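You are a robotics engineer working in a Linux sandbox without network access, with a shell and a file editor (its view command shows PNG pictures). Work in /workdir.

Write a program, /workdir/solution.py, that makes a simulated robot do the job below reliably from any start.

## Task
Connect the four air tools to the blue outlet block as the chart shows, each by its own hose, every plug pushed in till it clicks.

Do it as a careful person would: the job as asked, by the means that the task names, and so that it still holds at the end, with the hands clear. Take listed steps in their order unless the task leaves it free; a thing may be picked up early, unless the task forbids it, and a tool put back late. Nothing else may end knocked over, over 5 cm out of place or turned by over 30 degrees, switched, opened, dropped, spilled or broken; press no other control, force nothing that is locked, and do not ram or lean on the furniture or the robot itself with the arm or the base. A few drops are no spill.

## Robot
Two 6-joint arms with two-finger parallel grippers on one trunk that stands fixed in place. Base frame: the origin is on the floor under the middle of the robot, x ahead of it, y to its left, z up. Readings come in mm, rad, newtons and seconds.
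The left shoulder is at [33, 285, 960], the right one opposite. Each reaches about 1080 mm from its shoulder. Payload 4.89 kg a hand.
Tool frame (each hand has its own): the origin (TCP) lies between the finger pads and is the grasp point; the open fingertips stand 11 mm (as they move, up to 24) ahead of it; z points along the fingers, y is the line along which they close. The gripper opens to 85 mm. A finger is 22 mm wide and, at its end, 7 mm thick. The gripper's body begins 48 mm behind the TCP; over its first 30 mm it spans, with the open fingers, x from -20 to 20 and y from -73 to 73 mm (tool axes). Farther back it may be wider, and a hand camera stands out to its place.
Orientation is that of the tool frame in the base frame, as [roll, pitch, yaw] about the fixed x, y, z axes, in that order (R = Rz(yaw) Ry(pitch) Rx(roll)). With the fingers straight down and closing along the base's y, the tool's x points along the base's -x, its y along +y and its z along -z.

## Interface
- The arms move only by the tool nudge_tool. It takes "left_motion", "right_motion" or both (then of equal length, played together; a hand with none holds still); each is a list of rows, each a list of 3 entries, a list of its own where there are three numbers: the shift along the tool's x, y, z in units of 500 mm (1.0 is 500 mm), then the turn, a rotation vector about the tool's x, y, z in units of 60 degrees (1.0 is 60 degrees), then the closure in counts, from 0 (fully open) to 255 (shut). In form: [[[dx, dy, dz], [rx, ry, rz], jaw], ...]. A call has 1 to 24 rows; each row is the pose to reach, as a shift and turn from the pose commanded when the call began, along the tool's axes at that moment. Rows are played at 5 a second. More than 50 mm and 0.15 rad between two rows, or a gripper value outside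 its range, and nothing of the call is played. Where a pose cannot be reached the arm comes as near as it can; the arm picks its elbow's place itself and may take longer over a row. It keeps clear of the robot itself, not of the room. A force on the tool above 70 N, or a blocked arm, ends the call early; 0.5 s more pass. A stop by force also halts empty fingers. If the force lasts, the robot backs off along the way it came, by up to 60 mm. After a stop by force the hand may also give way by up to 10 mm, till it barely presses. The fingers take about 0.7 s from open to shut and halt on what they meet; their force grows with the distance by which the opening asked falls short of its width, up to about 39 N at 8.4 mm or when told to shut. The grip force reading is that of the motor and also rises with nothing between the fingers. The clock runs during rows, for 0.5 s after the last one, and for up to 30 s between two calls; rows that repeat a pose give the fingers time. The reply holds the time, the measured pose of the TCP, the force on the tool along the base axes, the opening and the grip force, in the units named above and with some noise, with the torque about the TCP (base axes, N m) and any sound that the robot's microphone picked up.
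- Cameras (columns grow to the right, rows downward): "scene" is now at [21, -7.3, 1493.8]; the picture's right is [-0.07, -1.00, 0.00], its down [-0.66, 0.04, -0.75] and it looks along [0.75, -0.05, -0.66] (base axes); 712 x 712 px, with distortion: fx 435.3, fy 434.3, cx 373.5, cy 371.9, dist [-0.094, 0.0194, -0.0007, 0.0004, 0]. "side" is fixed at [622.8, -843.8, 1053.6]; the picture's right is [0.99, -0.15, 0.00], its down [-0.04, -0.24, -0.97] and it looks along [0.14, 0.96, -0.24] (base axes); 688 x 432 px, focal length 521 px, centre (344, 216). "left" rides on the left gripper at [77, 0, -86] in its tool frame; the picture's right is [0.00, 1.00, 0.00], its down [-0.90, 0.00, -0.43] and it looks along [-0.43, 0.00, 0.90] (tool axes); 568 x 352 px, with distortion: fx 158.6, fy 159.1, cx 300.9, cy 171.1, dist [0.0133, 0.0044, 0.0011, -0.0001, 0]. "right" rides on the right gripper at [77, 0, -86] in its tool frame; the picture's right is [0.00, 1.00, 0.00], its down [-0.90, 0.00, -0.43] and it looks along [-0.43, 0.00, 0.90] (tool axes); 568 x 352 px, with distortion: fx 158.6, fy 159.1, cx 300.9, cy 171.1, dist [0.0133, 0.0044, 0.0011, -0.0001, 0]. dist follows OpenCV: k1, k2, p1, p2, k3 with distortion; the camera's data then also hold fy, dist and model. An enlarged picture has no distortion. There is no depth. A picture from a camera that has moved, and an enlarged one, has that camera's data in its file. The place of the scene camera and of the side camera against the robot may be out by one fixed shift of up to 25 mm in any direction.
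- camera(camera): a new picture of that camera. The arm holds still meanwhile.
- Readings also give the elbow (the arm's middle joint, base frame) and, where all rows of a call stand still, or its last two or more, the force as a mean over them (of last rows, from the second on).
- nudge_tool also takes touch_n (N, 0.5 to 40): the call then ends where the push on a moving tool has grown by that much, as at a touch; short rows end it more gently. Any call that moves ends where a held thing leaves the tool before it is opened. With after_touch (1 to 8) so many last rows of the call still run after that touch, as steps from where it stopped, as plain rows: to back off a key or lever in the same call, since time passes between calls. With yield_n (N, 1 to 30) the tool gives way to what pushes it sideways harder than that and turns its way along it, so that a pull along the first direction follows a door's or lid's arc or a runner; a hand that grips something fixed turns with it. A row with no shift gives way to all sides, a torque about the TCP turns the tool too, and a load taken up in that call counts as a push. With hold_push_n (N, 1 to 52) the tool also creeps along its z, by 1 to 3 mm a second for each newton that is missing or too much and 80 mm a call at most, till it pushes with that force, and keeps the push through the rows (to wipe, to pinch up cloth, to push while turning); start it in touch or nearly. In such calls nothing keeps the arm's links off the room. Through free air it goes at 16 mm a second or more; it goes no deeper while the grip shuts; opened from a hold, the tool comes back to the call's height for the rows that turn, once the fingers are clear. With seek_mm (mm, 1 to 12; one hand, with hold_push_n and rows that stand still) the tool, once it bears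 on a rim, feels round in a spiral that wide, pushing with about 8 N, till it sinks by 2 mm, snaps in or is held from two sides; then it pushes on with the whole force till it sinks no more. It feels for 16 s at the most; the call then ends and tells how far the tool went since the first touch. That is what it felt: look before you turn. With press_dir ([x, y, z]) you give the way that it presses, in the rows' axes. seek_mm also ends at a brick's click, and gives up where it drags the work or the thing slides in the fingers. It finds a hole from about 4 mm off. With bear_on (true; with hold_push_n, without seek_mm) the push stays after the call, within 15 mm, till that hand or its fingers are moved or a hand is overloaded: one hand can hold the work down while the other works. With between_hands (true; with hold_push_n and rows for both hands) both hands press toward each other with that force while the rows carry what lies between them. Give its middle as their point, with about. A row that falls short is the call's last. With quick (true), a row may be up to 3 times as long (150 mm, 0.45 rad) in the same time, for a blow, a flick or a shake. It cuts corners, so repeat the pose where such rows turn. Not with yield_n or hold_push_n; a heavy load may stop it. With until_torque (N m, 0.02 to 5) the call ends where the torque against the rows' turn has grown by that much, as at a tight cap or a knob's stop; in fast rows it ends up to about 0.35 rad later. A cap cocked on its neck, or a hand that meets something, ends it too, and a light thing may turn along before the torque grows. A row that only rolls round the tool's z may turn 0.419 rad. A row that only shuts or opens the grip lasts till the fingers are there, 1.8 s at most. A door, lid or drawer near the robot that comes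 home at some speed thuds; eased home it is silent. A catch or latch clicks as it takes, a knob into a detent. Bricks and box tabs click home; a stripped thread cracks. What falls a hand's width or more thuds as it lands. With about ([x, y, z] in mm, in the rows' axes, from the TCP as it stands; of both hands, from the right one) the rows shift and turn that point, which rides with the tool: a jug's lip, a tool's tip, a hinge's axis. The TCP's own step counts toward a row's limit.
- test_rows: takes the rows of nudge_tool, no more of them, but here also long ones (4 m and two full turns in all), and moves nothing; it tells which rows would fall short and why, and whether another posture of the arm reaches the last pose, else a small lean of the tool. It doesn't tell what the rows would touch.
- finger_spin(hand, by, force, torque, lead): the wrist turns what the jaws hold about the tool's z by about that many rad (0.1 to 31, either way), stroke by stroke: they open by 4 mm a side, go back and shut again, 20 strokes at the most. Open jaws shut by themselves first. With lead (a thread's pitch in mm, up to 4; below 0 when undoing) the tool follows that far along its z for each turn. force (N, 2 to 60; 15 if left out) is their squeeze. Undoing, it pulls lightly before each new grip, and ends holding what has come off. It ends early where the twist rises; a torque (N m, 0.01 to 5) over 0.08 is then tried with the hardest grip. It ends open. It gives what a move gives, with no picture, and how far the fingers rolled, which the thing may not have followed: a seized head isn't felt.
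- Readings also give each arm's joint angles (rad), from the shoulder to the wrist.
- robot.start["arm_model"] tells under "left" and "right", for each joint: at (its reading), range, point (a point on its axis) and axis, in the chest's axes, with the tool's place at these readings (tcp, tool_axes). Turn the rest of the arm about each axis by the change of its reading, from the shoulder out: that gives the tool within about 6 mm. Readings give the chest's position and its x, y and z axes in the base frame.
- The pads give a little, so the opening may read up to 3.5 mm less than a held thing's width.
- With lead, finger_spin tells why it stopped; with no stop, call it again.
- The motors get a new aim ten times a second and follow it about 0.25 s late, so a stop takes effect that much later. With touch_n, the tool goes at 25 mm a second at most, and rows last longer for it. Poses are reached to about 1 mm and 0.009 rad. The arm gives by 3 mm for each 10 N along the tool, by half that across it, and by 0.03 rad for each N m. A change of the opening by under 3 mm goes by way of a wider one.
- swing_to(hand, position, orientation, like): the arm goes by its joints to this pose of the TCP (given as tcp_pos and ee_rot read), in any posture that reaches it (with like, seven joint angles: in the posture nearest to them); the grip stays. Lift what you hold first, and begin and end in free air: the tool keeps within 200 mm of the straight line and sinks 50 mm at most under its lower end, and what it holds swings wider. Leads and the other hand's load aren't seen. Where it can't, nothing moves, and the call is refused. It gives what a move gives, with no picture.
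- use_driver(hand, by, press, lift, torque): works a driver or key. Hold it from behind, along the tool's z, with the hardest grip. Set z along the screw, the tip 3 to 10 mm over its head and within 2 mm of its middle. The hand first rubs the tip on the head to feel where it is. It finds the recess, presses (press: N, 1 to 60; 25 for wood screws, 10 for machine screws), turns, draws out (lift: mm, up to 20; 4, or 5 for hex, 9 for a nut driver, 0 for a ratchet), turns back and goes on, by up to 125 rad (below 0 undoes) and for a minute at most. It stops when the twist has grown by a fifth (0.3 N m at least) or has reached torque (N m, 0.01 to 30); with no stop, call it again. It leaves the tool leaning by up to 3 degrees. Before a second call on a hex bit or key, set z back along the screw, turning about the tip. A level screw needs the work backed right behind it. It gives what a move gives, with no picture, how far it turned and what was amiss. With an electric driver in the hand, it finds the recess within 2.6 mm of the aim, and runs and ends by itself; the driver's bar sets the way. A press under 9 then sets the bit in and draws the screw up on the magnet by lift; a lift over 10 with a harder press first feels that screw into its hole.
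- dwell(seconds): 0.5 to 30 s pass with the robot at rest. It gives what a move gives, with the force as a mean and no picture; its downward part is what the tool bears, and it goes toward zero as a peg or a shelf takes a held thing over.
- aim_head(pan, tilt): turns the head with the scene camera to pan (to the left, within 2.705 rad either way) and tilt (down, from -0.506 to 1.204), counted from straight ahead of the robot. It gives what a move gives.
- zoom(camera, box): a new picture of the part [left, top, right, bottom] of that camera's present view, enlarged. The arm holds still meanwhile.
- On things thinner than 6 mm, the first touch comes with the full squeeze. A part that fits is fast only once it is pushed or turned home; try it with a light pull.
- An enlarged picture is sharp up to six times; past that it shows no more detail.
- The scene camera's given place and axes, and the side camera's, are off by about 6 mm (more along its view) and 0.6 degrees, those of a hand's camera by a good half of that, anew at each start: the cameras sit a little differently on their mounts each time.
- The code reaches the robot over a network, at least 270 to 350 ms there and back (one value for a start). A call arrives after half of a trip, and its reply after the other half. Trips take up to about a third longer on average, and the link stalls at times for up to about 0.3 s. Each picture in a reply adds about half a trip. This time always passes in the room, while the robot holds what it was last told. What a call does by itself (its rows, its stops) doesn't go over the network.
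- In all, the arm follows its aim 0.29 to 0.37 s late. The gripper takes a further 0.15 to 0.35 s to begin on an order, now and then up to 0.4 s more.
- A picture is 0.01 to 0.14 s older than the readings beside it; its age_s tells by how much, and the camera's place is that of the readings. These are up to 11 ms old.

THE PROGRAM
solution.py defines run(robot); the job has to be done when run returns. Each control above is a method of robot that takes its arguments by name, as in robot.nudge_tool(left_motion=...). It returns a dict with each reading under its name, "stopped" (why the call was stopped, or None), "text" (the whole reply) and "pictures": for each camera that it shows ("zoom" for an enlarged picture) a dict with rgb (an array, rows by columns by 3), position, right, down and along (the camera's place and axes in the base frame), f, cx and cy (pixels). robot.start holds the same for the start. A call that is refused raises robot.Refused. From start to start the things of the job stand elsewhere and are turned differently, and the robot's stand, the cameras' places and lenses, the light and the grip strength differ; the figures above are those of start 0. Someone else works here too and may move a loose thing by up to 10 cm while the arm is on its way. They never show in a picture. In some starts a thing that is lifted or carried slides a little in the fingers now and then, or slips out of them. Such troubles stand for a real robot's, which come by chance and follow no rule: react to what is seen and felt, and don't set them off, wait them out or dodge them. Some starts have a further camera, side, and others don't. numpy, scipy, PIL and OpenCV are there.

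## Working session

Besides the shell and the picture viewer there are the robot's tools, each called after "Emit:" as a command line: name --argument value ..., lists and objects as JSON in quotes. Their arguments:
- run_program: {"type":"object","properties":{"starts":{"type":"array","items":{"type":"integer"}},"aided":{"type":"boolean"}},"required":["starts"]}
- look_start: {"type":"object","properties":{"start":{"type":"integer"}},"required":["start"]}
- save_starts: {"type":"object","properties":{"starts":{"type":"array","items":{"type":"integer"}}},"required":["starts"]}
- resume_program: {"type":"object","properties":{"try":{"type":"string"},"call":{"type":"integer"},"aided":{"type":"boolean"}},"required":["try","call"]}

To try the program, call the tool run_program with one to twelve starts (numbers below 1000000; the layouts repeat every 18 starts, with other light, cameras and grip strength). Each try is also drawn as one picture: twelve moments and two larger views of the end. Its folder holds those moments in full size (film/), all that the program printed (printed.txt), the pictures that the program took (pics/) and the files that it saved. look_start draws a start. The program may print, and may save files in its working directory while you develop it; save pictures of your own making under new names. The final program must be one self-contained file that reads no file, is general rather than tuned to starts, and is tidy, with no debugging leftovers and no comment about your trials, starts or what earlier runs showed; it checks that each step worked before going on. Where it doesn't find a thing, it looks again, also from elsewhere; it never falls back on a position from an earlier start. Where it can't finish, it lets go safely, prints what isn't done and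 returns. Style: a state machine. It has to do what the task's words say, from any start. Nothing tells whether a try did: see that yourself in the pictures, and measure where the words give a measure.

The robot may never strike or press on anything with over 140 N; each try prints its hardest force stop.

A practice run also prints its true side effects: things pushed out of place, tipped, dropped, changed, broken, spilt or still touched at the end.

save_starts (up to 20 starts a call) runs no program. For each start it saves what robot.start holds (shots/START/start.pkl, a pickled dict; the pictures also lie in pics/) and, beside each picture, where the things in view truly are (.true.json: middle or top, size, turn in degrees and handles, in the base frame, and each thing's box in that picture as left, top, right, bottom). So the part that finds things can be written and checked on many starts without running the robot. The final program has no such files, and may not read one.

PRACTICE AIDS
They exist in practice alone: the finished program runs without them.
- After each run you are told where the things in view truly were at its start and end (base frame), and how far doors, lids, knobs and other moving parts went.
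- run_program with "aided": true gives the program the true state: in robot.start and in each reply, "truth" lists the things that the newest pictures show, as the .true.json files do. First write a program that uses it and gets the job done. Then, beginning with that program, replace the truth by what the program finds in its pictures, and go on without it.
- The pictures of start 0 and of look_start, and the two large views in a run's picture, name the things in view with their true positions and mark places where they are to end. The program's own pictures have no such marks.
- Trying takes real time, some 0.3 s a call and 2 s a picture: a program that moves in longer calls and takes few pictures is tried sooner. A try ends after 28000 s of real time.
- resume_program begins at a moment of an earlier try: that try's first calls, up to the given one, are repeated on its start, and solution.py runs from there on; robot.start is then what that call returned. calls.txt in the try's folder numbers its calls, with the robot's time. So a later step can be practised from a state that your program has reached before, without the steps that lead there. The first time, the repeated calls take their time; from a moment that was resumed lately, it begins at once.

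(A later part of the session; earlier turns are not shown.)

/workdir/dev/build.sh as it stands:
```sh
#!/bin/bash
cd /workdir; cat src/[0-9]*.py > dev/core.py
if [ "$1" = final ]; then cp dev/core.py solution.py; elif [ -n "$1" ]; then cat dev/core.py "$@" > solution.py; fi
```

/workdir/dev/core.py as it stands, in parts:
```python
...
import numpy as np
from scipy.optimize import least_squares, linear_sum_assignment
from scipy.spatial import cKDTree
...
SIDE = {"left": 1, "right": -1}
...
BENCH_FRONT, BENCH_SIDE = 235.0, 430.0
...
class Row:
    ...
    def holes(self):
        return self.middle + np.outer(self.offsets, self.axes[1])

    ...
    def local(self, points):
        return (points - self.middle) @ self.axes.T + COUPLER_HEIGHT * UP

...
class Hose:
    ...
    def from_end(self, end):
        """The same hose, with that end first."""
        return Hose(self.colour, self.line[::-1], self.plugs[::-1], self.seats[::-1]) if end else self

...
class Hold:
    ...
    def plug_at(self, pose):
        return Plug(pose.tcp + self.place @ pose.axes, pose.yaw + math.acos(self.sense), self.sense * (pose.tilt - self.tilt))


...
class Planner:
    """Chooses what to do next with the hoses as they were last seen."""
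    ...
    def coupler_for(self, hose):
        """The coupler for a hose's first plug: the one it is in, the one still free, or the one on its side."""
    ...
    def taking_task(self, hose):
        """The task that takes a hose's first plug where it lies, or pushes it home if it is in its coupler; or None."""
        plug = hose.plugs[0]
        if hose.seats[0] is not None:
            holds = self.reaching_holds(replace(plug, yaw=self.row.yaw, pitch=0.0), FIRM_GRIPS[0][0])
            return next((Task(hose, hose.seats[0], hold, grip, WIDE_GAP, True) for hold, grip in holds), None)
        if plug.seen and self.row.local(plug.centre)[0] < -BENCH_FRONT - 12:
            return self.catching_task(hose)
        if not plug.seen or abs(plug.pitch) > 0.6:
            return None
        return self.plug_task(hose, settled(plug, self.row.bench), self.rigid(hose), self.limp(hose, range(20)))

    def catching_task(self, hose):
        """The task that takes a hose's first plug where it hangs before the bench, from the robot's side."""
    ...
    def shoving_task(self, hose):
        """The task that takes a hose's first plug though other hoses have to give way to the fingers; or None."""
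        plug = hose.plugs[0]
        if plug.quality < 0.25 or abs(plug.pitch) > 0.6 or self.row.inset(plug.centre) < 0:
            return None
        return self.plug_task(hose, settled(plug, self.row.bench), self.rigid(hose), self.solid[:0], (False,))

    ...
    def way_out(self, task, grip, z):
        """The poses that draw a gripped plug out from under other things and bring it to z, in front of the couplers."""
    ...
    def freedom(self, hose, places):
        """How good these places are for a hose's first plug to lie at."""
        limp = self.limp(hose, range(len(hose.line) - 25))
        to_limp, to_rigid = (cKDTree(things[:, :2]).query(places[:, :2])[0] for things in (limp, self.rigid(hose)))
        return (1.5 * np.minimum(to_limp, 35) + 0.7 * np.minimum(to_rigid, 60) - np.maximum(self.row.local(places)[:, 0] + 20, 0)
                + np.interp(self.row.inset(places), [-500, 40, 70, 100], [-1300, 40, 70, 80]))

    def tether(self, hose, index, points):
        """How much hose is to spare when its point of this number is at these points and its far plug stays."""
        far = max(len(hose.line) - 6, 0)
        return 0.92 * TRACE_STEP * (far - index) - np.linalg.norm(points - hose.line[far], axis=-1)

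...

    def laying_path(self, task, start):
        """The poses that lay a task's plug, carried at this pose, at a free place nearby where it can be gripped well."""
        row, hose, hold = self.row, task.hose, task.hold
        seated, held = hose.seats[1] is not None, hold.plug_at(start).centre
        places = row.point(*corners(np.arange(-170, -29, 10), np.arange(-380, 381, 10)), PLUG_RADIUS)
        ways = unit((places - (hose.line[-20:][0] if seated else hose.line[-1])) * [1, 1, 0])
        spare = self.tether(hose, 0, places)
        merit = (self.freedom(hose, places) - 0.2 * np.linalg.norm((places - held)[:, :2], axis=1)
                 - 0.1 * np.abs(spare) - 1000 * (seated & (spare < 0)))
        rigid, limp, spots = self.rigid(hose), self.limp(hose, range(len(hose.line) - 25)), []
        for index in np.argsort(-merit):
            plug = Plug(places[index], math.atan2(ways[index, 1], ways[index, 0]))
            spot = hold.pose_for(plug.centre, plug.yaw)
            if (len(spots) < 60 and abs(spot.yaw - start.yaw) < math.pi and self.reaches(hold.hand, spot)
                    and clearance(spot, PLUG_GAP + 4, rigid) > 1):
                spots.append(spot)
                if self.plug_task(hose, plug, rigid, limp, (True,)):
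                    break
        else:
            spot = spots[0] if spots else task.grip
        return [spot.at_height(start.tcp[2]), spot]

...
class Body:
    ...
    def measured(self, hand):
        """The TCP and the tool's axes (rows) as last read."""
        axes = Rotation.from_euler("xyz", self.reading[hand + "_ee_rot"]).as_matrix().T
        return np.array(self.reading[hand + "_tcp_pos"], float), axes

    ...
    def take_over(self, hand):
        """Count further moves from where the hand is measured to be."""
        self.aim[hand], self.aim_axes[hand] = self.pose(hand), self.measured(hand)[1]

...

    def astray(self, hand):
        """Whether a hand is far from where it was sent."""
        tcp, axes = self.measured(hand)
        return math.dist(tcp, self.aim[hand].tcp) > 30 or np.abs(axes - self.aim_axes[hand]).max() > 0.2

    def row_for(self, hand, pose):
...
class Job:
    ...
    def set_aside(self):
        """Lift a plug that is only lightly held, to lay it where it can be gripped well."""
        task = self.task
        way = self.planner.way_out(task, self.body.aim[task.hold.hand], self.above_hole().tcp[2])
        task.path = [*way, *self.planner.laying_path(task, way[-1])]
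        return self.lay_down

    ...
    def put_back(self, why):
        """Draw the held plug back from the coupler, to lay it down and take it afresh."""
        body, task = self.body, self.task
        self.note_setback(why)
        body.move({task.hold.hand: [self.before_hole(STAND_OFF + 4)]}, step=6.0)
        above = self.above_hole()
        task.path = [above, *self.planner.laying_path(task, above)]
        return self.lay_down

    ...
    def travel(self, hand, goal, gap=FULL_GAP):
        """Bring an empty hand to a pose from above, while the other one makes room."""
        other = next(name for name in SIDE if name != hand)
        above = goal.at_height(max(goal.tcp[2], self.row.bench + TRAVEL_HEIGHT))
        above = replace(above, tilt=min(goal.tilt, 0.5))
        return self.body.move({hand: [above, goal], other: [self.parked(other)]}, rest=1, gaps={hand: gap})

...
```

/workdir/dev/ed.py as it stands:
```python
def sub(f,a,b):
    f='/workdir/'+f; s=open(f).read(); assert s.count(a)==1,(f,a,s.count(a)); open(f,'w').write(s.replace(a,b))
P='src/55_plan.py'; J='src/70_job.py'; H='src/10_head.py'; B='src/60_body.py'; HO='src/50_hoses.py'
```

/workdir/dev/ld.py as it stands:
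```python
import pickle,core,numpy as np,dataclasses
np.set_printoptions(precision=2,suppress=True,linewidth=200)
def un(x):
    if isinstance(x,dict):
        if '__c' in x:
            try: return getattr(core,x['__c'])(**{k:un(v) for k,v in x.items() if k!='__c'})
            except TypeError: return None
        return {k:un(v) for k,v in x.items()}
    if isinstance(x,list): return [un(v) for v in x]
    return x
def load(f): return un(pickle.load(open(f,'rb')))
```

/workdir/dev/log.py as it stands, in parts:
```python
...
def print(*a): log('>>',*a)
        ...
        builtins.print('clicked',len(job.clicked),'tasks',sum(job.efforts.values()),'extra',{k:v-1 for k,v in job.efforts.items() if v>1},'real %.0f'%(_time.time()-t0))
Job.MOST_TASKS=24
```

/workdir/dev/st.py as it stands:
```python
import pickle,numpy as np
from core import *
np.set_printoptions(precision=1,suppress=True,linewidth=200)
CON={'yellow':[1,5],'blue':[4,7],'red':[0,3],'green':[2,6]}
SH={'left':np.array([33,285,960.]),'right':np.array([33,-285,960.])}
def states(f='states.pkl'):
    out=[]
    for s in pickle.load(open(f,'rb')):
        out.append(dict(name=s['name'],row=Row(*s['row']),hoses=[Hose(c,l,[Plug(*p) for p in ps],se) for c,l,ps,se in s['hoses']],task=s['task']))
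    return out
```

View /workdir/dev/a.png

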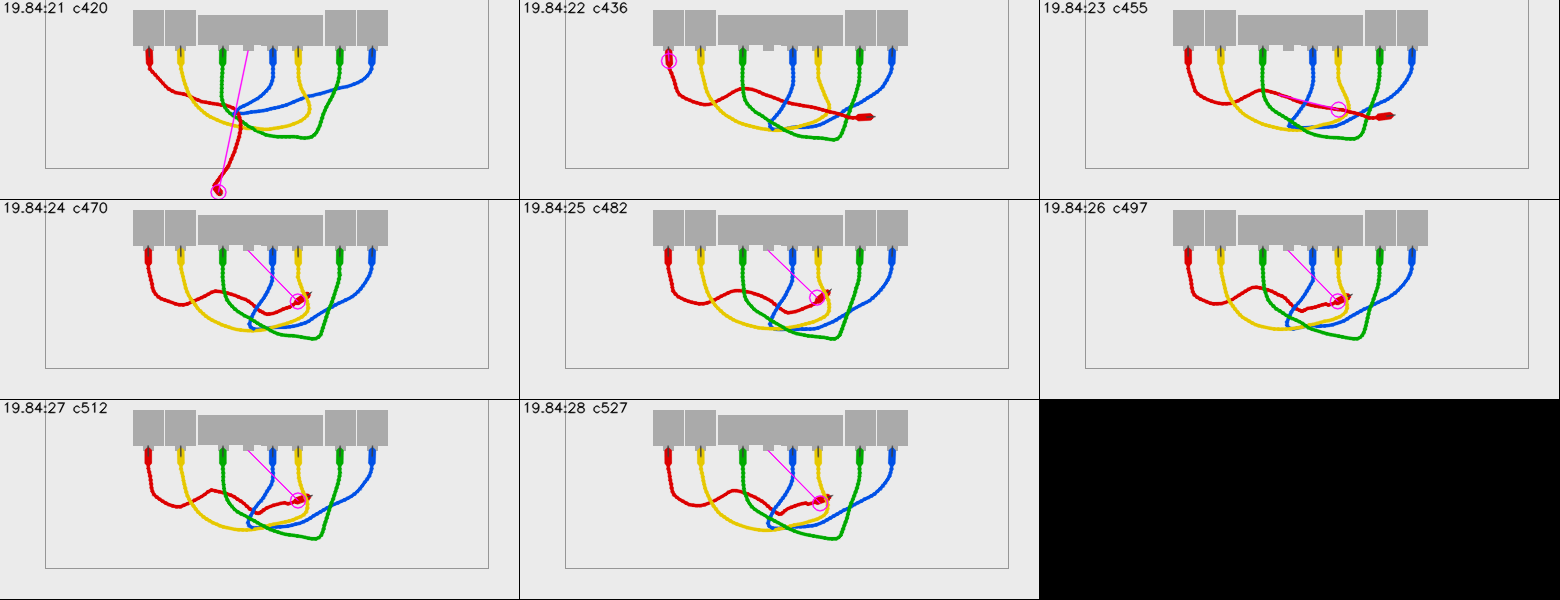

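```bash
cd /workdir/dev; export OMP_NUM_THREADS=1; cat > e7.py <<'E'
from ed import *
sub(P,"""        if plug.seen and self.row.local(plug.centre)[0] < -BENCH_FRONT - 12:
            return self.catching_task(hose)
""","""        ahead, _, height = self.row.local(plug.centre)
        if plug.seen and ahead + min(height + 30, 0) < -BENCH_FRONT - 12:
            return self.catching_task(hose)
""")
sub(P,"""    def laying_path(self, task, start):
        \"\"\"The poses that lay a task's plug, carried at this pose, at a free place nearby where it can be gripped well.\"\"\"
""","""    def laying_path(self, task, start, effort):
        \"\"\"The poses that lay a task's plug, carried at this pose, at a free place where it can be gripped well.

        Slack makes a hose spring back.  How far afield the place is varies with the effort so far.
        \"\"\"
""")
sub(P,"""        merit = (self.freedom(hose, places) - 0.2 * np.linalg.norm((places - held)[:, :2], axis=1)
                 - 0.1 * np.abs(spare) - 1000 * (seated & (spare < 0)))
""","""        slackened = np.maximum(spare - self.tether(hose, 0, hose.line[0]), 0)
        merit = (self.freedom(hose, places) + 0.2 * (effort // 3 % 3 - 1) * np.linalg.norm((places - held)[:, :2], axis=1)
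                 - 0.1 * np.abs(spare) - seated * (0.3 * slackened + 1000 * (spare < 0)))
""")
sub(J,"self.planner.laying_path(task, way[-1])]","self.planner.laying_path(task, way[-1], self.efforts[task.coupler])]")
sub(J,"self.planner.laying_path(task, above)]","self.planner.laying_path(task, above, self.efforts[task.coupler])]")
sub(B,"""    def astray(self, hand):
        \"\"\"Whether a hand is far from where it was sent.\"\"\"
        tcp, axes = self.measured(hand)
        return math.dist(tcp, self.aim[hand].tcp) > 30 or np.abs(axes - self.aim_axes[hand]).max() > 0.2
""","""    def astray(self, hand, leeway=30.0):
        \"\"\"Whether a hand, or a point 150 mm from it, is farther than this from where it was sent.\"\"\"
        tcp, axes = self.measured(hand)
        return max(math.dist(tcp, self.aim[hand].tcp), 150 * np.abs(axes - self.aim_axes[hand]).max()) > leeway
""")
sub(J,"""        other = next(name for name in SIDE if name != hand)
""","""        other = next(name for name in SIDE if name != hand)
        if self.body.astray(hand, 5.0):
            self.body.take_over(hand)
""")
sub(H,"from scipy.optimize import least_squares, linear_sum_assignment","from scipy.optimize import least_squares")
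E
PYTHONPATH=. python e7.py; grep -n linear_sum ../src/*.py; sed -i 's/^Job.MOST_TASKS=24/Job.MOST_TASKS=34/' log.py; ./build.sh dev/log.py; cat ev2.py; python -m pyflakes core.py 2>&1 | head
```

```text
"""builds states2.pkl: all surveys of runs 012+ with their task, and the force at the end of the carry"""
from ld import *
from core import *
import glob,pickle,re,sys,os
def raw(f): return pickle.load(open(f,'rb'))
ST=pickle.load(open('states2.pkl','rb')) if os.path.exists('states2.pkl') else []
have={s['name'].split(':')[0] for s in ST}
for f in sorted(glob.glob('../runs/0*_start*/d.pkl')):
    name=f.split('/')[2]; n=f'{int(name[:3])}.{name[9:]}'
    if int(name[:3])<12 or n in have: continue
    D=raw(f); S=[]
    for d in D:
        if d['kind']=='survey': d.pop('views'); S.append([un(d),None])
        if d['kind']=='task': S[-1][1]=d['task']
    parts=open(f.replace('d.pkl','log.txt')).read().split('-- survey')[1:]
    for i,((d,t),txt) in enumerate(zip(S,parts)):
        m=re.search(r'-- carry.*?\n((?:   c.*\n)+)',txt); F=None
        if m: F=np.array(re.findall(r'F \[(.*?)\]',m.group(1))[-1].split(),float)
        ST.append(dict(name=f'{n}:{i}',row=(d['row'].middle,d['row'].yaw,d['row'].offsets),hoses=[(h.colour,h.line,[(p.centre,p.yaw,p.pitch,p.quality) for p in h.plugs],h.seats) for h in d['hoses']],
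           task=t and dict(colour=t['hose']['colour'],coupler=t['coupler'],line=t['hose']['line'],seats=t['hose']['seats'],grip=t.get('grip',{}).get('tcp'),end=t.get('path') and t['path'][-1]['tcp'],F=F,says=re.findall(r'>> (.*)',txt),txt=txt)))
pickle.dump(ST,open('states2.pkl','wb')); print(len(ST))
python3.13: No module named pyflakes
```

```bash
cd /workdir/dev; export OMP_NUM_THREADS=1; python ev2.py; cat > t30.py <<'E'
from st import *
import re
for s in states('states2.pkl'):
    t=s['task']
    if not t or not s['name'].startswith(('19.','18.')) or 'aside to' not in t['txt']: continue
    row=s['row']; P=Planner(row,SH,CON,s['hoses'])
    ends={P.coupler_for(h):h for w in P.hoses for h in (w,w.from_end(1))}
    h=ends[t['coupler']]; k=P.taking_task(h) or P.shoving_task(h)
    if not k: continue
    way=P.way_out(k,k.grip,row.bench+90); out=[]
    for e in (1,3,6):
        sp=P.laying_path(k,way[-1],e)[-1]; c=k.hold.plug_at(sp).centre; out.append('%s sp%.0f'%(row.local(c)[:2].round(),P.tether(h,0,c)))
    print(s['name'],'H' if k.hanging else ' ',h.seats[1],'->',t['coupler'],row.local(h.line[0]).round(),'old',re.search(r'aside to (.*)',t['txt']).group(1),*out)
E
python t30.py | sed 's/\.\([ ]\|\]\)/\1/g' | tr -s ' '
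```

```text
1485
18.100:3 None -> 7 [ -19 -167 7] old [ -61.6 -155.9 28.2] [ -60 -170] sp-21 [ -70 -150] sp0 [-130 360] sp310
18.90:9 0 -> 3 [-42 -57 7] old [-121.9 -46.2 28.8] [-120 -60] sp110 [-120 -60] sp110 [-170 360] sp223
18.97:2 None -> 1 [-15 95 7] old [-140.9 86.2 31.1] [-140 80] sp-17 [-140 70] sp-7 [-130 -310] sp342
18.97:7 None -> 3 [ 1 -119 7] old [-61.4 -92.2 29.5] [ -60 -100] sp-0 [ -60 -100] sp-0 [-160 270] sp363
18.99:5 None -> 3 [ -80 -219 7] old [ -99.9 -226.8 28.4] [-100 -220] sp-30 [-100 -220] sp-30 [-70 230] sp373
19.72:5 H 5 -> 1 [-274 -42 -216] old [-140.3 26.7 12.2] [-120 270] sp41 [-120 310] sp2 [-80 310] sp7
19.72:8 2 -> 6 [ -18 -245 7] old [ -58.1 -286.7 28.2] [ -60 -280] sp56 [-120 -330] sp1 [-170 340] sp120
19.72:19 H 0 -> 3 [-285 50 -138] old [-140.1 -86.8 13.3] [-140 -90] sp70 [-110 -100] sp67 [ -60 -120] sp52
19.72:24 H 6 -> 2 [-270 -145 -237] old [-141.4 -113.1 14.3] [-140 180] sp44 [-130 190] sp37 [-100 190] sp42
19.73:7 H 2 -> 6 [-280 -57 -193] old [-130.2 -116 12.8] [-130 -270] sp44 [ -90 -320] sp1 [ -30 -320] sp2
19.73:12 H 3 -> 0 [-282 95 -204] old [-140 186 13.6] [-150 350] sp56 [-130 -330] sp47 [ -80 -330] sp54
19.74:4 None -> 4 [-88 358 7] old [-60.1 329.6 22.5] [-60 330] sp-8 [-60 320] sp2 [-140 -280] sp208
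19.74:8 H 5 -> 1 [-278 -70 -238] old [-141.4 -23.5 14.7] [-130 270] sp41 [-130 310] sp2 [-80 310] sp8
19.74:18 H 7 -> 4 [-282 -83 -155] old [-130.3 76.2 12.6] [-130 90] sp70 [-110 100] sp64 [-70 120] sp49
19.75:7 H 2 -> 6 [-279 -11 -220] old [-140.2 -186.2 15.6] [-130 -270] sp43 [ -80 -320] sp1 [ -30 -320] sp1
19.75:9 5 -> 1 [-160 101 7] old [-110 120.2 27.7] [-110 120] sp191 [-30 320] sp0 [-30 320] sp0
19.76:5 H 2 -> 6 [-279 70 -239] old [-140.5 -66.7 14.2] [-130 -280] sp32 [ -30 -320] sp0 [ -30 -320] sp0
19.76:12 H 3 -> 0 [-283 0 -231] old [-131.1 66.6 13.4] [-140 -320] sp43 [-130 -330] sp35 [-130 -330] sp35
19.78:6 H 7 -> 4 [-277 -222 -239] old [-141.3 -182.6 13.8] [-120 160] sp6 [-120 160] sp6 [-120 160] sp6
19.78:13 H 5 -> 1 [-279 61 -188] old [-139.8 116.2 14.6] [-130 270] sp45 [-100 320] sp1 [-30 320] sp3
19.78:14 5 -> 1 [-128 206 8] old [-120.8 156 29.5] [-120 180] sp147 [-120 330] sp1 [-170 -330] sp128
19.80:5 H 5 -> 1 [-281 -70 -239] old [-141.7 -116.4 13.8] [-130 280] sp33 [-90 320] sp0 [-30 320] sp1
19.80:9 3 -> 0 [ 21 286 7] old [-50.2 299.3 26.5] [-50 300] sp133 [-130 -330] sp50 [-160 -360] sp13
19.80:30 4 -> 7 [ -9 -179 7] old [ -62.9 -206.8 27.6] [ -60 -220] sp221 [-130 320] sp48 [-160 350] sp12
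19.82:4 None -> 7 [ -20 -159 7] old [ -60.8 -153.1 27.9] [ -60 -160] sp-4 [-100 -160] sp0 [-140 340] sp322
19.82:8 H 5 -> 1 [-280 -69 -239] old [-121.2 46.5 11.7] [-140 270] sp39 [-70 320] sp0 [-40 320] sp0
19.82:11 2 -> 6 [-150 -201 7] old [-130 -239.4 29.3] [-130 -240] sp77 [-120 -320] sp1 [-160 360] sp100
19.82:14 H 2 -> 6 [-279 82 -232] old [-140.5 236 11.9] [-130 -270] sp41 [-130 -310] sp2 [ -30 -310] sp9
19.83:5 H 3 -> 0 [-279 17 -237] old [-160.1 76.5 12.9] [-150 -320] sp40 [ -30 -330] sp43 [ -30 -330] sp43
19.83:7 H 3 -> 0 [-261 77 -225] old [-140.4 177.2 16.6] [-150 340] sp58 [ -30 -330] sp34 [ -30 -330] sp34
19.83:14 H 7 -> 4 [-279 -209 -238] old [-141 -143.3 14.3] [-120 50] sp113 [-70 120] sp51 [-70 120] sp51
19.83:16 H 7 -> 4 [-268 -236 -232] old [-141.9 -256.9 14.3] [-120 50] sp105 [-60 120] sp44 [-60 120] sp44
19.84:6 H 2 -> 6 [-279 66 -239] old [-141.7 107 11.3] [-130 -280] sp33 [ -80 -320] sp1 [ -30 -320] sp1
19.84:10 None -> 0 [ 18 284 7] old [-48.5 287 23.4] [-50 280] sp-4 [-70 280] sp0 [-130 -330] sp209
19.84:13 0 -> 3 [-130 -155 7] old [-130.2 -177 23.5] [-130 -170] sp1 [-130 -170] sp1 [-130 -170] sp1
19.84:21 H 0 -> 3 [-280 85 -118] old [-139.6 -157.1 13.5] [-140 -160] sp22 [-130 -180] sp4 [-110 -180] sp8
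19.84:25 0 -> 3 [-92 -85 13] old [-100.3 -36.4 25.3] [-100 -60] sp66 [ -80 -120] sp10 [ -60 -120] sp11
19.84:26 0 -> 3 [-97 -84 12] old [-100.3 -36.8 19.7] [-100 -50] sp91 [ -70 -120] sp25 [ -70 -120] sp25
19.84:27 0 -> 3 [-97 -84 11] old [-100.6 -36.5 21.3] [-100 -50] sp91 [ -80 -120] sp24 [ -70 -120] sp25
19.85:7 H 2 -> 6 [-278 68 -239] old [-140.7 -46.2 12.7] [-130 -280] sp33 [ -80 -320] sp1 [ -30 -320] sp1
19.85:10 5 -> 1 [ 18 278 7] old [-48.3 296.6 27.8] [-50 290] sp41 [-80 330] sp0 [-160 -360] sp96
19.85:13 H 5 -> 1 [-281 -83 -239] old [-142.1 -43.5 13.5] [-130 280] sp33 [-90 320] sp0 [-30 320] sp1
19.86:2 None -> 3 [ -44 -294 7] old [ -98 -269.4 28.7] [ -50 -280] sp-19 [-120 -250] sp-1 [-100 10] sp249
19.86:6 H 1 -> 5 [-278 2 -182] old [-139.9 -96.6 15 ] [-130 -190] sp48 [-120 -240] sp1 [ -70 -240] sp6
19.86:15 H 3 -> 0 [-282 -13 -229] old [-140.7 -76.5 14.6] [-130 -330] sp35 [-130 -330] sp35 [-100 -330] sp41
```

```bash
cd /workdir/dev; export OMP_NUM_THREADS=1; cat > e8.py <<'E'
from ed import *
sub(P,"""        merit = (self.freedom(hose, places) + 0.2 * (effort // 3 % 3 - 1) * np.linalg.norm((places - held)[:, :2], axis=1)
                 - 0.1 * np.abs(spare) - seated * (0.3 * slackened + 1000 * (spare < 0)))
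""","""        to_go, then_to_go = (np.linalg.norm((places - point)[:, :2], axis=1) for point in (held, row.holes[task.coupler]))
        merit = (self.freedom(hose, places) - 0.08 * (2 - effort // 3 % 3) * to_go - 0.06 * then_to_go
                 - 0.1 * np.abs(spare) - seated * (0.3 * slackened + 1000 * (spare < 0)))
""")
E
PYTHONPATH=. python e8.py; ./build.sh dev/log.py; python t30.py | sed 's/\.\([ ]\|\]\)/\1/g' | tr -s ' ' | cut -c1-140 | awk 'NR%2==0'
```

```text
18.90:9 0 -> 3 [-42 -57 7] old [-121.9 -46.2 28.8] [-120 -60] sp110 [-120 -60] sp110 [-120 -60] sp110
18.97:7 None -> 3 [ 1 -119 7] old [-61.4 -92.2 29.5] [ -60 -100] sp-0 [ -60 -100] sp-0 [ -60 -100] sp-0
19.72:5 H 5 -> 1 [-274 -42 -216] old [-140.3 26.7 12.2] [-110 260] sp53 [-110 260] sp53 [-80 310] sp7
19.72:19 H 0 -> 3 [-285 50 -138] old [-140.1 -86.8 13.3] [-110 -100] sp67 [-110 -100] sp67 [-110 -100] sp67
19.73:7 H 2 -> 6 [-280 -57 -193] old [-130.2 -116 12.8] [-130 -270] sp44 [-130 -270] sp44 [ -30 -320] sp2
19.74:4 None -> 4 [-88 358 7] old [-60.1 329.6 22.5] [-60 320] sp2 [-60 320] sp2 [-60 320] sp2
19.74:18 H 7 -> 4 [-282 -83 -155] old [-130.3 76.2 12.6] [-130 90] sp70 [-110 100] sp64 [-110 100] sp64
19.75:9 5 -> 1 [-160 101 7] old [-110 120.2 27.7] [-100 150] sp165 [-110 250] sp65 [-30 320] sp0
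19.76:12 H 3 -> 0 [-283 0 -231] old [-131.1 66.6 13.4] [-150 350] sp54 [-160 360] sp42 [-160 360] sp42
19.78:13 H 5 -> 1 [-279 61 -188] old [-139.8 116.2 14.6] [-130 270] sp45 [-130 270] sp45 [-30 320] sp3
19.80:5 H 5 -> 1 [-281 -70 -239] old [-141.7 -116.4 13.8] [-130 280] sp33 [-130 280] sp33 [-30 320] sp1
19.80:30 4 -> 7 [ -9 -179 7] old [ -62.9 -206.8 27.6] [ -60 -220] sp221 [ -50 -270] sp172 [ -30 -330] sp112
19.82:8 H 5 -> 1 [-280 -69 -239] old [-121.2 46.5 11.7] [-130 280] sp32 [-130 280] sp32 [-40 320] sp0
19.82:14 H 2 -> 6 [-279 82 -232] old [-140.5 236 11.9] [-130 -270] sp41 [-130 -270] sp41 [ -30 -310] sp9
19.83:7 H 3 -> 0 [-261 77 -225] old [-140.4 177.2 16.6] [-140 340] sp61 [-140 340] sp61 [-150 350] sp49
19.83:16 H 7 -> 4 [-268 -236 -232] old [-141.9 -256.9 14.3] [-120 50] sp105 [-60 120] sp44 [-60 120] sp44
19.84:10 None -> 0 [ 18 284 7] old [-48.5 287 23.4] [-50 280] sp-4 [-50 280] sp-4 [-50 270] sp6
19.84:21 H 0 -> 3 [-280 85 -118] old [-139.6 -157.1 13.5] [-130 -170] sp14 [-130 -170] sp14 [-110 -180] sp8
19.84:26 0 -> 3 [-97 -84 12] old [-100.3 -36.8 19.7] [-100 -50] sp91 [-100 -50] sp91 [ -70 -120] sp25
19.85:7 H 2 -> 6 [-278 68 -239] old [-140.7 -46.2 12.7] [-130 -280] sp33 [-130 -280] sp33 [ -30 -320] sp1
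19.85:13 H 5 -> 1 [-281 -83 -239] old [-142.1 -43.5 13.5] [-130 280] sp33 [-130 280] sp33 [-30 320] sp1
19.86:6 H 1 -> 5 [-278 2 -182] old [-139.9 -96.6 15 ] [-130 -190] sp48 [-130 -190] sp48 [ -70 -240] sp6
```

Emit:
run_program --starts '[102,103,104,105,106,107,108,109,110,111,112,113]'

```text
start 102: the program ran to its end; ended at 636 s after 319 calls; force stops 0; side effects: none; picture: runs/020_start102/film.png
truly, at the start (base frame, mm): yellow air hose middle [773.0, -7.0, 746.0]; yellow plug middle [743.0, 231.0, 747.0], turned 2.0 degrees; yellow plug middle [804.0, -244.0, 747.0], turned -174.0 degrees; blue air hose middle [661.0, 7.0, 747.0]; blue plug middle [636.0, 245.0, 747.0], turned 4.0 degrees; blue plug middle [696.0, -230.0, 747.0], turned -166.0 degrees; red air hose middle [791.0, 75.0, 743.0]; red plug middle [834.0, 310.0, 747.0], turned -59.0 degrees; red plug middle [744.0, -159.0, 747.0], turned -167.0 degrees; green air hose middle [676.0, -13.0, 743.0]; green plug middle [691.0, 225.0, 747.0], turned -176.0 degrees; green plug middle [653.0, -251.0, 747.0], turned 165.0 degrees
truly, at the end (base frame, mm): yellow air hose middle [722.0, 70.0, 766.0]; yellow plug middle [821.0, 220.0, 785.0], turned -89.0 degrees; yellow plug middle [820.0, -16.0, 785.0], turned -88.0 degrees; blue air hose middle [730.0, -14.0, 766.0]; blue plug middle [820.0, 35.0, 784.0], turned -95.0 degrees; blue plug middle [820.0, -164.0, 785.0], turned -89.0 degrees; red air hose middle [716.0, 193.0, 759.0]; red plug middle [820.0, 284.0, 784.0], turned 90.0 degrees; red plug middle [821.0, 85.0, 784.0], turned -147.0 degrees; green air hose middle [709.0, 20.0, 762.0]; green plug middle [820.0, 136.0, 785.0], turned 153.0 degrees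; green plug middle [821.0, -100.0, 784.0], turned -160.0 degrees; clamp flange middle [798.0, -650.0, 861.0], turned -90.0 degrees; clogged brush middle [798.0, -650.0, 844.0], turned -90.0 degrees; scrap tray middle [838.0, -450.0, 755.0], turned -90.0 degrees
clicked 8 tasks 14 extra {3: 6} real 689

start 103: the program ran to its end; ended at 518 s after 259 calls; force stops 0; side effects: none; picture: runs/020_start103/film.png
truly, at the start (base frame, mm): yellow air hose middle [810.0, -67.0, 743.0]; yellow plug middle [809.0, 173.0, 747.0], turned 28.0 degrees; yellow plug middle [810.0, -307.0, 747.0], turned 57.0 degrees; blue air hose middle [652.0, -56.0, 743.0]; blue plug middle [643.0, 183.0, 747.0], turned 32.0 degrees; blue plug middle [661.0, -296.0, 747.0], turned 106.0 degrees; red air hose middle [778.0, 88.0, 743.0]; red plug middle [764.0, 327.0, 747.0], turned 122.0 degrees; red plug middle [793.0, -151.0, 747.0], turned 128.0 degrees; green air hose middle [697.0, -63.0, 743.0]; green plug middle [690.0, 177.0, 747.0], turned 147.0 degrees; green plug middle [703.0, -302.0, 747.0], turned 137.0 degrees
truly, at the end (base frame, mm): yellow air hose middle [710.0, 62.0, 761.0]; yellow plug middle [821.0, 170.0, 784.0], turned 0.0 degrees; yellow plug middle [821.0, -65.0, 785.0], turned 90.0 degrees; blue air hose middle [710.0, -94.0, 761.0]; blue plug middle [820.0, -15.0, 784.0], turned 28.0 degrees; blue plug middle [820.0, -215.0, 784.0], turned 100.0 degrees; red air hose middle [713.0, 109.0, 761.0]; red plug middle [820.0, 235.0, 784.0], turned -54.0 degrees; red plug middle [820.0, 34.0, 785.0], turned 95.0 degrees; green air hose middle [708.0, -34.0, 762.0]; green plug middle [820.0, 85.0, 784.0], turned -30.0 degrees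; green plug middle [820.0, -150.0, 784.0], turned 141.0 degrees; clamp flange middle [798.0, -700.0, 861.0], turned -90.0 degrees; clogged brush middle [798.0, -700.0, 844.0], turned -90.0 degrees; scrap tray middle [838.0, -500.0, 755.0], turned -90.0 degrees
clicked 8 tasks 9 extra {1: 1} real 561

start 104: the program ran to its end; ended at 518 s after 247 calls; force stops 0; side effects: none; picture: runs/020_start104/film.png
truly, at the start (base frame, mm): yellow air hose middle [808.0, -35.0, 743.0]; yellow plug middle [775.0, 202.0, 747.0], turned 36.0 degrees; yellow plug middle [842.0, -273.0, 747.0], turned 65.0 degrees; blue air hose middle [747.0, 39.0, 743.0]; blue plug middle [755.0, 279.0, 747.0], turned 28.0 degrees; blue plug middle [740.0, -201.0, 747.0], turned 102.0 degrees; red air hose middle [854.0, 56.0, 743.0]; red plug middle [869.0, 295.0, 747.0], turned 115.0 degrees; red plug middle [839.0, -184.0, 747.0], turned 121.0 degrees; green air hose middle [709.0, 40.0, 743.0]; green plug middle [722.0, 280.0, 747.0], turned 143.0 degrees; green plug middle [697.0, -199.0, 747.0], turned 133.0 degrees
truly, at the end (base frame, mm): yellow air hose middle [758.0, 154.0, 760.0]; yellow plug middle [871.0, 270.0, 784.0], turned 10.0 degrees; yellow plug middle [871.0, 35.0, 784.0], turned -139.0 degrees; blue air hose middle [764.0, 14.0, 763.0]; blue plug middle [871.0, 85.0, 785.0], turned 39.0 degrees; blue plug middle [871.0, -115.0, 785.0], turned -164.0 degrees; red air hose middle [761.0, 216.0, 760.0]; red plug middle [871.0, 335.0, 784.0], turned -86.0 degrees; red plug middle [871.0, 134.0, 785.0], turned 67.0 degrees; green air hose middle [758.0, 67.0, 761.0]; green plug middle [871.0, 185.0, 785.0], turned -7.0 degrees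; green plug middle [871.0, -50.0, 784.0], turned -150.0 degrees; clamp flange middle [848.0, -600.0, 861.0], turned -90.0 degrees; clogged brush middle [848.0, -600.0, 844.0], turned -90.0 degrees
clicked 8 tasks 9 extra {3: 1} real 548

start 105: the program ran to its end; ended at 583 s after 281 calls; force stops 0; side effects: none; picture: runs/020_start105/film.png
truly, at the start (base frame, mm): yellow air hose middle [750.0, -26.0, 744.0]; yellow plug middle [771.0, 213.0, 748.0], turned -98.0 degrees; yellow plug middle [735.0, -265.0, 747.0], turned 73.0 degrees; blue air hose middle [639.0, -76.0, 743.0]; blue plug middle [585.0, 156.0, 747.0], turned 11.0 degrees; blue plug middle [698.0, -308.0, 747.0], turned 15.0 degrees; red air hose middle [762.0, 107.0, 743.0]; red plug middle [762.0, 346.0, 747.0], turned -113.0 degrees; red plug middle [762.0, -133.0, 747.0], turned -127.0 degrees; green air hose middle [644.0, 59.0, 748.0]; green plug middle [624.0, 298.0, 747.0], turned -173.0 degrees; green plug middle [655.0, -181.0, 747.0], turned -1.0 degrees; scrap tray middle [788.0, -450.0, 755.0], turned -90.0 degrees
truly, at the end (base frame, mm): yellow air hose middle [669.0, 132.0, 762.0]; yellow plug middle [771.0, 220.0, 784.0], turned 7.0 degrees; yellow plug middle [770.0, -15.0, 785.0], turned 103.0 degrees; blue air hose middle [661.0, -42.0, 765.0]; blue plug middle [771.0, 35.0, 785.0], turned -38.0 degrees; blue plug middle [770.0, -165.0, 784.0], turned -174.0 degrees; red air hose middle [734.0, 159.0, 759.0]; red plug middle [771.0, 285.0, 785.0], turned -91.0 degrees; red plug middle [771.0, 84.0, 785.0], turned 95.0 degrees; green air hose middle [659.0, 21.0, 765.0]; green plug middle [771.0, 135.0, 785.0], turned 91.0 degrees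; green plug middle [771.0, -100.0, 784.0], turned 89.0 degrees; clamp flange middle [748.0, -650.0, 861.0], turned -90.0 degrees; clogged brush middle [748.0, -650.0, 844.0], turned -90.0 degrees; scrap tray middle [788.0, -450.0, 755.0], turned -90.0 degrees
clicked 8 tasks 11 extra {3: 1, 1: 2} real 641

start 106: the program ran to its end; ended at 748 s after 384 calls; force stops 0; side effects: none; picture: runs/020_start106/film.png
truly, at the start (base frame, mm): yellow air hose middle [766.0, 139.0, 743.0]; yellow plug middle [766.0, 378.0, 747.0], turned 91.0 degrees; yellow plug middle [770.0, -101.0, 747.0], turned 4.0 degrees; blue air hose middle [695.0, 106.0, 746.0]; blue plug middle [697.0, 344.0, 747.0], turned 177.0 degrees; blue plug middle [757.0, -120.0, 747.0], turned 27.0 degrees; red air hose middle [866.0, 121.0, 743.0]; red plug middle [865.0, 361.0, 747.0], turned 118.0 degrees; red plug middle [867.0, -119.0, 747.0], turned 125.0 degrees; green air hose middle [711.0, 16.0, 746.0]; green plug middle [743.0, 254.0, 747.0], turned 173.0 degrees; green plug middle [692.0, -222.0, 747.0], turned -3.0 degrees
truly, at the end (base frame, mm): yellow air hose middle [760.0, 113.0, 762.0]; yellow plug middle [871.0, 220.0, 785.0], turned -50.0 degrees; yellow plug middle [871.0, -15.0, 785.0], turned -116.0 degrees; blue air hose middle [764.0, -37.0, 763.0]; blue plug middle [871.0, 35.0, 785.0], turned 88.0 degrees; blue plug middle [871.0, -165.0, 785.0], turned 91.0 degrees; red air hose middle [762.0, 165.0, 760.0]; red plug middle [871.0, 285.0, 784.0], turned -58.0 degrees; red plug middle [871.0, 84.0, 785.0], turned 77.0 degrees; green air hose middle [760.0, 5.0, 770.0]; green plug middle [871.0, 135.0, 785.0], turned 90.0 degrees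; green plug middle [869.0, -100.0, 785.0], turned 90.0 degrees; clamp flange middle [848.0, -650.0, 861.0], turned -90.0 degrees; clogged brush middle [848.0, -650.0, 844.0], turned -90.0 degrees
clicked 8 tasks 17 extra {2: 1, 3: 2, 4: 1, 7: 1, 5: 4} real 831

start 107: the program ran to its end; ended at 857 s after 394 calls; force stops 0; side effects: none; picture: runs/020_start107/film.png
truly, at the start (base frame, mm): yellow air hose middle [840.0, -103.0, 746.0]; yellow plug middle [842.0, 137.0, 747.0], turned -1.0 degrees; yellow plug middle [833.0, -343.0, 747.0], turned 179.0 degrees; blue air hose middle [692.0, -94.0, 743.0]; blue plug middle [685.0, 146.0, 747.0], turned 31.0 degrees; blue plug middle [700.0, -333.0, 747.0], turned 105.0 degrees; red air hose middle [816.0, 54.0, 746.0]; red plug middle [774.0, 290.0, 747.0], turned -160.0 degrees; red plug middle [865.0, -180.0, 747.0], turned -73.0 degrees; green air hose middle [778.0, 39.0, 743.0]; green plug middle [837.0, 271.0, 747.0], turned 159.0 degrees; green plug middle [727.0, -195.0, 747.0], turned 177.0 degrees
truly, at the end (base frame, mm): yellow air hose middle [785.0, -42.0, 762.0]; yellow plug middle [871.0, 119.0, 785.0], turned -88.0 degrees; yellow plug middle [870.0, -116.0, 785.0], turned -88.0 degrees; blue air hose middle [778.0, -114.0, 760.0]; blue plug middle [870.0, -64.0, 785.0], turned 69.0 degrees; blue plug middle [870.0, -264.0, 785.0], turned -122.0 degrees; red air hose middle [762.0, 67.0, 762.0]; red plug middle [871.0, 185.0, 785.0], turned 26.0 degrees; red plug middle [871.0, -15.0, 785.0], turned 109.0 degrees; green air hose middle [761.0, -67.0, 759.0]; green plug middle [871.0, 35.0, 785.0], turned -140.0 degrees; green plug middle [870.0, -200.0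, 784.0], turned -168.0 degrees
clicked 8 tasks 18 extra {4: 1, 5: 1, 3: 8} real 900

start 108: the program ran to its end; ended at 590 s after 285 calls; force stops 0; side effects: none; picture: runs/020_start108/film.png
truly, at the start (base frame, mm): yellow air hose middle [849.0, -77.0, 743.0]; yellow plug middle [812.0, 159.0, 747.0], turned 72.0 degrees; yellow plug middle [865.0, -316.0, 747.0], turned 56.0 degrees; blue air hose middle [711.0, -135.0, 743.0]; blue plug middle [696.0, 105.0, 747.0], turned 33.0 degrees; blue plug middle [727.0, -374.0, 747.0], turned 107.0 degrees; red air hose middle [861.0, 81.0, 743.0]; red plug middle [834.0, 320.0, 747.0], turned 107.0 degrees; red plug middle [889.0, -157.0, 747.0], turned 114.0 degrees; green air hose middle [788.0, -8.0, 743.0]; green plug middle [729.0, 224.0, 747.0], turned 159.0 degrees; green plug middle [848.0, -241.0, 747.0], turned 143.0 degrees
truly, at the end (base frame, mm): yellow air hose middle [789.0, -41.0, 765.0]; yellow plug middle [871.0, 119.0, 785.0], turned -89.0 degrees; yellow plug middle [870.0, -116.0, 785.0], turned 92.0 degrees; blue air hose middle [779.0, -113.0, 762.0]; blue plug middle [871.0, -65.0, 784.0], turned -32.0 degrees; blue plug middle [870.0, -264.0, 785.0], turned 147.0 degrees; red air hose middle [757.0, 86.0, 760.0]; red plug middle [871.0, 185.0, 785.0], turned 87.0 degrees; red plug middle [870.0, -15.0, 784.0], turned 97.0 degrees; green air hose middle [758.0, -83.0, 763.0]; green plug middle [871.0, 35.0, 785.0], turned 174.0 degrees; green plug middle [871.0, -200.0, 785.0], turned 149.0 degrees
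clicked 8 tasks 12 extra {2: 1, 3: 2, 0: 1} real 624

start 109: the program ran to its end; ended at 480 s after 241 calls; force stops 0; side effects: none; picture: runs/020_start109/film.png
truly, at the start (base frame, mm): yellow air hose middle [685.0, 102.0, 743.0]; yellow plug middle [680.0, 342.0, 747.0], turned 29.0 degrees; yellow plug middle [690.0, -137.0, 747.0], turned 58.0 degrees; blue air hose middle [608.0, -71.0, 743.0]; blue plug middle [595.0, 168.0, 747.0], turned 53.0 degrees; blue plug middle [622.0, -311.0, 747.0], turned 86.0 degrees; red air hose middle [779.0, 134.0, 743.0]; red plug middle [803.0, 372.0, 747.0], turned 112.0 degrees; red plug middle [755.0, -105.0, 747.0], turned 119.0 degrees; green air hose middle [635.0, 149.0, 743.0]; green plug middle [642.0, 389.0, 747.0], turned 129.0 degrees; green plug middle [628.0, -90.0, 747.0], turned 126.0 degrees; scrap tray middle [788.0, -500.0, 755.0], turned -90.0 degrees; air line chart middle [1002.0, -108.0, 873.0], turned -81.0 degrees
truly, at the end (base frame, mm): yellow air hose middle [660.0, 62.0, 759.0]; yellow plug middle [771.0, 170.0, 784.0], turned -18.0 degrees; yellow plug middle [770.0, -65.0, 784.0], turned -158.0 degrees; blue air hose middle [667.0, -85.0, 763.0]; blue plug middle [771.0, -14.0, 785.0], turned 8.0 degrees; blue plug middle [771.0, -215.0, 785.0], turned -163.0 degrees; red air hose middle [702.0, 126.0, 758.0]; red plug middle [771.0, 235.0, 784.0], turned -91.0 degrees; red plug middle [771.0, 34.0, 785.0], turned 91.0 degrees; green air hose middle [658.0, -32.0, 761.0]; green plug middle [771.0, 85.0, 784.0], turned -10.0 degrees; green plug middle [771.0, -150.0, 784.0], turned -94.0 degrees; clamp flange middle [748.0, -700.0, 861.0], turned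 -90.0 degrees; clogged brush middle [748.0, -700.0, 844.0], turned -90.0 degrees; scrap tray middle [788.0, -500.0, 755.0], turned -90.0 degrees
clicked 8 tasks 8 extra {} real 517

start 110: the program ran to its end; ended at 511 s after 252 calls; force stops 0; side effects: none; picture: runs/020_start110/film.png
truly, at the start (base frame, mm): yellow air hose middle [806.0, 91.0, 748.0]; yellow plug middle [786.0, 330.0, 747.0], turned -175.0 degrees; yellow plug middle [856.0, -142.0, 747.0], turned 16.0 degrees; blue air hose middle [764.0, 129.0, 743.0]; blue plug middle [842.0, 354.0, 747.0], turned -61.0 degrees; blue plug middle [711.0, -104.0, 747.0], turned -45.0 degrees; red air hose middle [845.0, 67.0, 747.0]; red plug middle [888.0, 303.0, 747.0], turned 169.0 degrees; red plug middle [810.0, -171.0, 747.0], turned -11.0 degrees; green air hose middle [708.0, -50.0, 743.0]; green plug middle [733.0, 188.0, 747.0], turned 139.0 degrees; green plug middle [683.0, -289.0, 747.0], turned 129.0 degrees
truly, at the end (base frame, mm): yellow air hose middle [758.0, 50.0, 763.0]; yellow plug middle [871.0, 170.0, 784.0], turned 23.0 degrees; yellow plug middle [870.0, -65.0, 784.0], turned 96.0 degrees; blue air hose middle [756.0, -102.0, 759.0]; blue plug middle [871.0, -15.0, 784.0], turned 62.0 degrees; blue plug middle [870.0, -215.0, 784.0], turned -135.0 degrees; red air hose middle [755.0, 138.0, 760.0]; red plug middle [871.0, 235.0, 784.0], turned 46.0 degrees; red plug middle [871.0, 35.0, 784.0], turned 92.0 degrees; green air hose middle [757.0, -35.0, 763.0]; green plug middle [871.0, 85.0, 784.0], turned 11.0 degrees; green plug middle [870.0, -150.0, 784.0], turned -141.0 degrees; clamp flange middle [848.0, -700.0, 861.0], turned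 -90.0 degrees; clogged brush middle [848.0, -700.0, 844.0], turned -90.0 degrees
clicked 8 tasks 9 extra {0: 1} real 565

start 111: the program ran to its end; ended at 610 s after 298 calls; force stops 0; side effects: none; picture: runs/020_start111/film.png
truly, at the start (base frame, mm): yellow air hose middle [748.0, -201.0, 744.0]; yellow plug middle [687.0, 30.0, 747.0], turned -164.0 degrees; yellow plug middle [801.0, -435.0, 747.0], turned 16.0 degrees; blue air hose middle [601.0, -171.0, 743.0]; blue plug middle [596.0, 68.0, 747.0], turned 31.0 degrees; blue plug middle [607.0, -411.0, 747.0], turned 105.0 degrees; red air hose middle [781.0, 72.0, 748.0]; red plug middle [846.0, 302.0, 747.0], turned 160.0 degrees; red plug middle [718.0, -159.0, 748.0], turned -26.0 degrees; green air hose middle [735.0, -133.0, 743.0]; green plug middle [745.0, 104.0, 747.0], turned 171.0 degrees; green plug middle [697.0, -369.0, 747.0], turned -176.0 degrees
truly, at the end (base frame, mm): yellow air hose middle [667.0, -59.0, 764.0]; yellow plug middle [771.0, 70.0, 785.0], turned -89.0 degrees; yellow plug middle [770.0, -166.0, 784.0], turned 96.0 degrees; blue air hose middle [665.0, -183.0, 766.0]; blue plug middle [770.0, -115.0, 785.0], turned 92.0 degrees; blue plug middle [770.0, -315.0, 785.0], turned -61.0 degrees; red air hose middle [669.0, 25.0, 766.0]; red plug middle [771.0, 135.0, 785.0], turned 91.0 degrees; red plug middle [770.0, -66.0, 785.0], turned 89.0 degrees; green air hose middle [661.0, -140.0, 760.0]; green plug middle [770.0, -15.0, 784.0], turned -27.0 degrees; green plug middle [770.0, -250.0, 784.0], turned 162.0 degrees; scrap tray middle [788.0, -600.0, 755.0], turned -90.0 degrees
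clicked 8 tasks 11 extra {3: 1, 1: 1, 2: 1} real 676

start 112: the program ran to its end; ended at 462 s after 246 calls; force stops 0; side effects: none; picture: runs/020_start112/film.png
truly, at the start (base frame, mm): yellow air hose middle [667.0, -78.0, 745.0]; yellow plug middle [643.0, 159.0, 748.0], turned -75.0 degrees; yellow plug middle [653.0, -316.0, 747.0], turned 169.0 degrees; blue air hose middle [636.0, 5.0, 743.0]; blue plug middle [682.0, 241.0, 747.0], turned 69.0 degrees; blue plug middle [599.0, -232.0, 747.0], turned 89.0 degrees; red air hose middle [752.0, 25.0, 743.0]; red plug middle [784.0, 263.0, 747.0], turned 77.0 degrees; red plug middle [735.0, -214.0, 747.0], turned 115.0 degrees; green air hose middle [689.0, -49.0, 744.0]; green plug middle [604.0, 172.0, 747.0], turned -68.0 degrees; green plug middle [722.0, -283.0, 747.0], turned -8.0 degrees; scrap tray middle [788.0, -550.0, 755.0], turned -90.0 degrees
truly, at the end (base frame, mm): yellow air hose middle [668.0, -4.0, 769.0]; yellow plug middle [771.0, 120.0, 785.0], turned 89.0 degrees; yellow plug middle [770.0, -115.0, 785.0], turned 127.0 degrees; blue air hose middle [675.0, -116.0, 769.0]; blue plug middle [770.0, -64.0, 785.0], turned -61.0 degrees; blue plug middle [770.0, -265.0, 784.0], turned 149.0 degrees; red air hose middle [658.0, 68.0, 759.0]; red plug middle [770.0, 185.0, 784.0], turned 44.0 degrees; red plug middle [770.0, -15.0, 784.0], turned 95.0 degrees; green air hose middle [660.0, -100.0, 761.0]; green plug middle [771.0, 35.0, 785.0], turned -68.0 degrees; green plug middle [770.0, -200.0, 784.0], turned 154.0 degrees; clamp flange middle [748.0, -750.0, 861.0], turned -90.0 degrees; scrap tray middle [788.0, -550.0, 755.0], turned -90.0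 degrees; clogged brush middle [748.0, -750.0, 844.0], turned -90.0 degrees
clicked 8 tasks 8 extra {} real 510

start 113: the program ran to its end; ended at 868 s after 400 calls; force stops 0; side effects: none; picture: runs/020_start113/film.png
truly, at the start (base frame, mm): yellow air hose middle [788.0, 164.0, 744.0]; yellow plug middle [726.0, 395.0, 747.0], turned 170.0 degrees; yellow plug middle [877.0, -57.0, 748.0], turned -56.0 degrees; blue air hose middle [701.0, 54.0, 743.0]; blue plug middle [705.0, 294.0, 747.0], turned 30.0 degrees; blue plug middle [697.0, -186.0, 747.0], turned 101.0 degrees; red air hose middle [839.0, 11.0, 743.0]; red plug middle [840.0, 250.0, 747.0], turned -154.0 degrees; red plug middle [845.0, -228.0, 747.0], turned -154.0 degrees; green air hose middle [733.0, -13.0, 743.0]; green plug middle [753.0, 226.0, 747.0], turned 121.0 degrees; green plug middle [712.0, -252.0, 747.0], turned 120.0 degrees
truly, at the end (base frame, mm): yellow air hose middle [767.0, 76.0, 762.0]; yellow plug middle [870.0, 220.0, 786.0], turned 133.0 degrees; yellow plug middle [870.0, -15.0, 784.0], turned -141.0 degrees; blue air hose middle [758.0, -53.0, 765.0]; blue plug middle [871.0, 35.0, 785.0], turned 61.0 degrees; blue plug middle [871.0, -165.0, 784.0], turned -140.0 degrees; red air hose middle [765.0, 222.0, 766.0]; red plug middle [870.0, 286.0, 785.0], turned 85.0 degrees; red plug middle [869.0, 85.0, 786.0], turned -84.0 degrees; green air hose middle [759.0, 21.0, 761.0]; green plug middle [870.0, 135.0, 784.0], turned -35.0 degrees; green plug middle [871.0, -100.0, 785.0], turned 92.0 degrees; clamp flange middle [848.0, -650.0, 861.0], turned -90.0 degrees; clogged brush middle [848.0, -650.0, 844.0], turned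 -90.0 degrees
clicked 8 tasks 17 extra {4: 1, 5: 1, 2: 1, 3: 6} real 909
```

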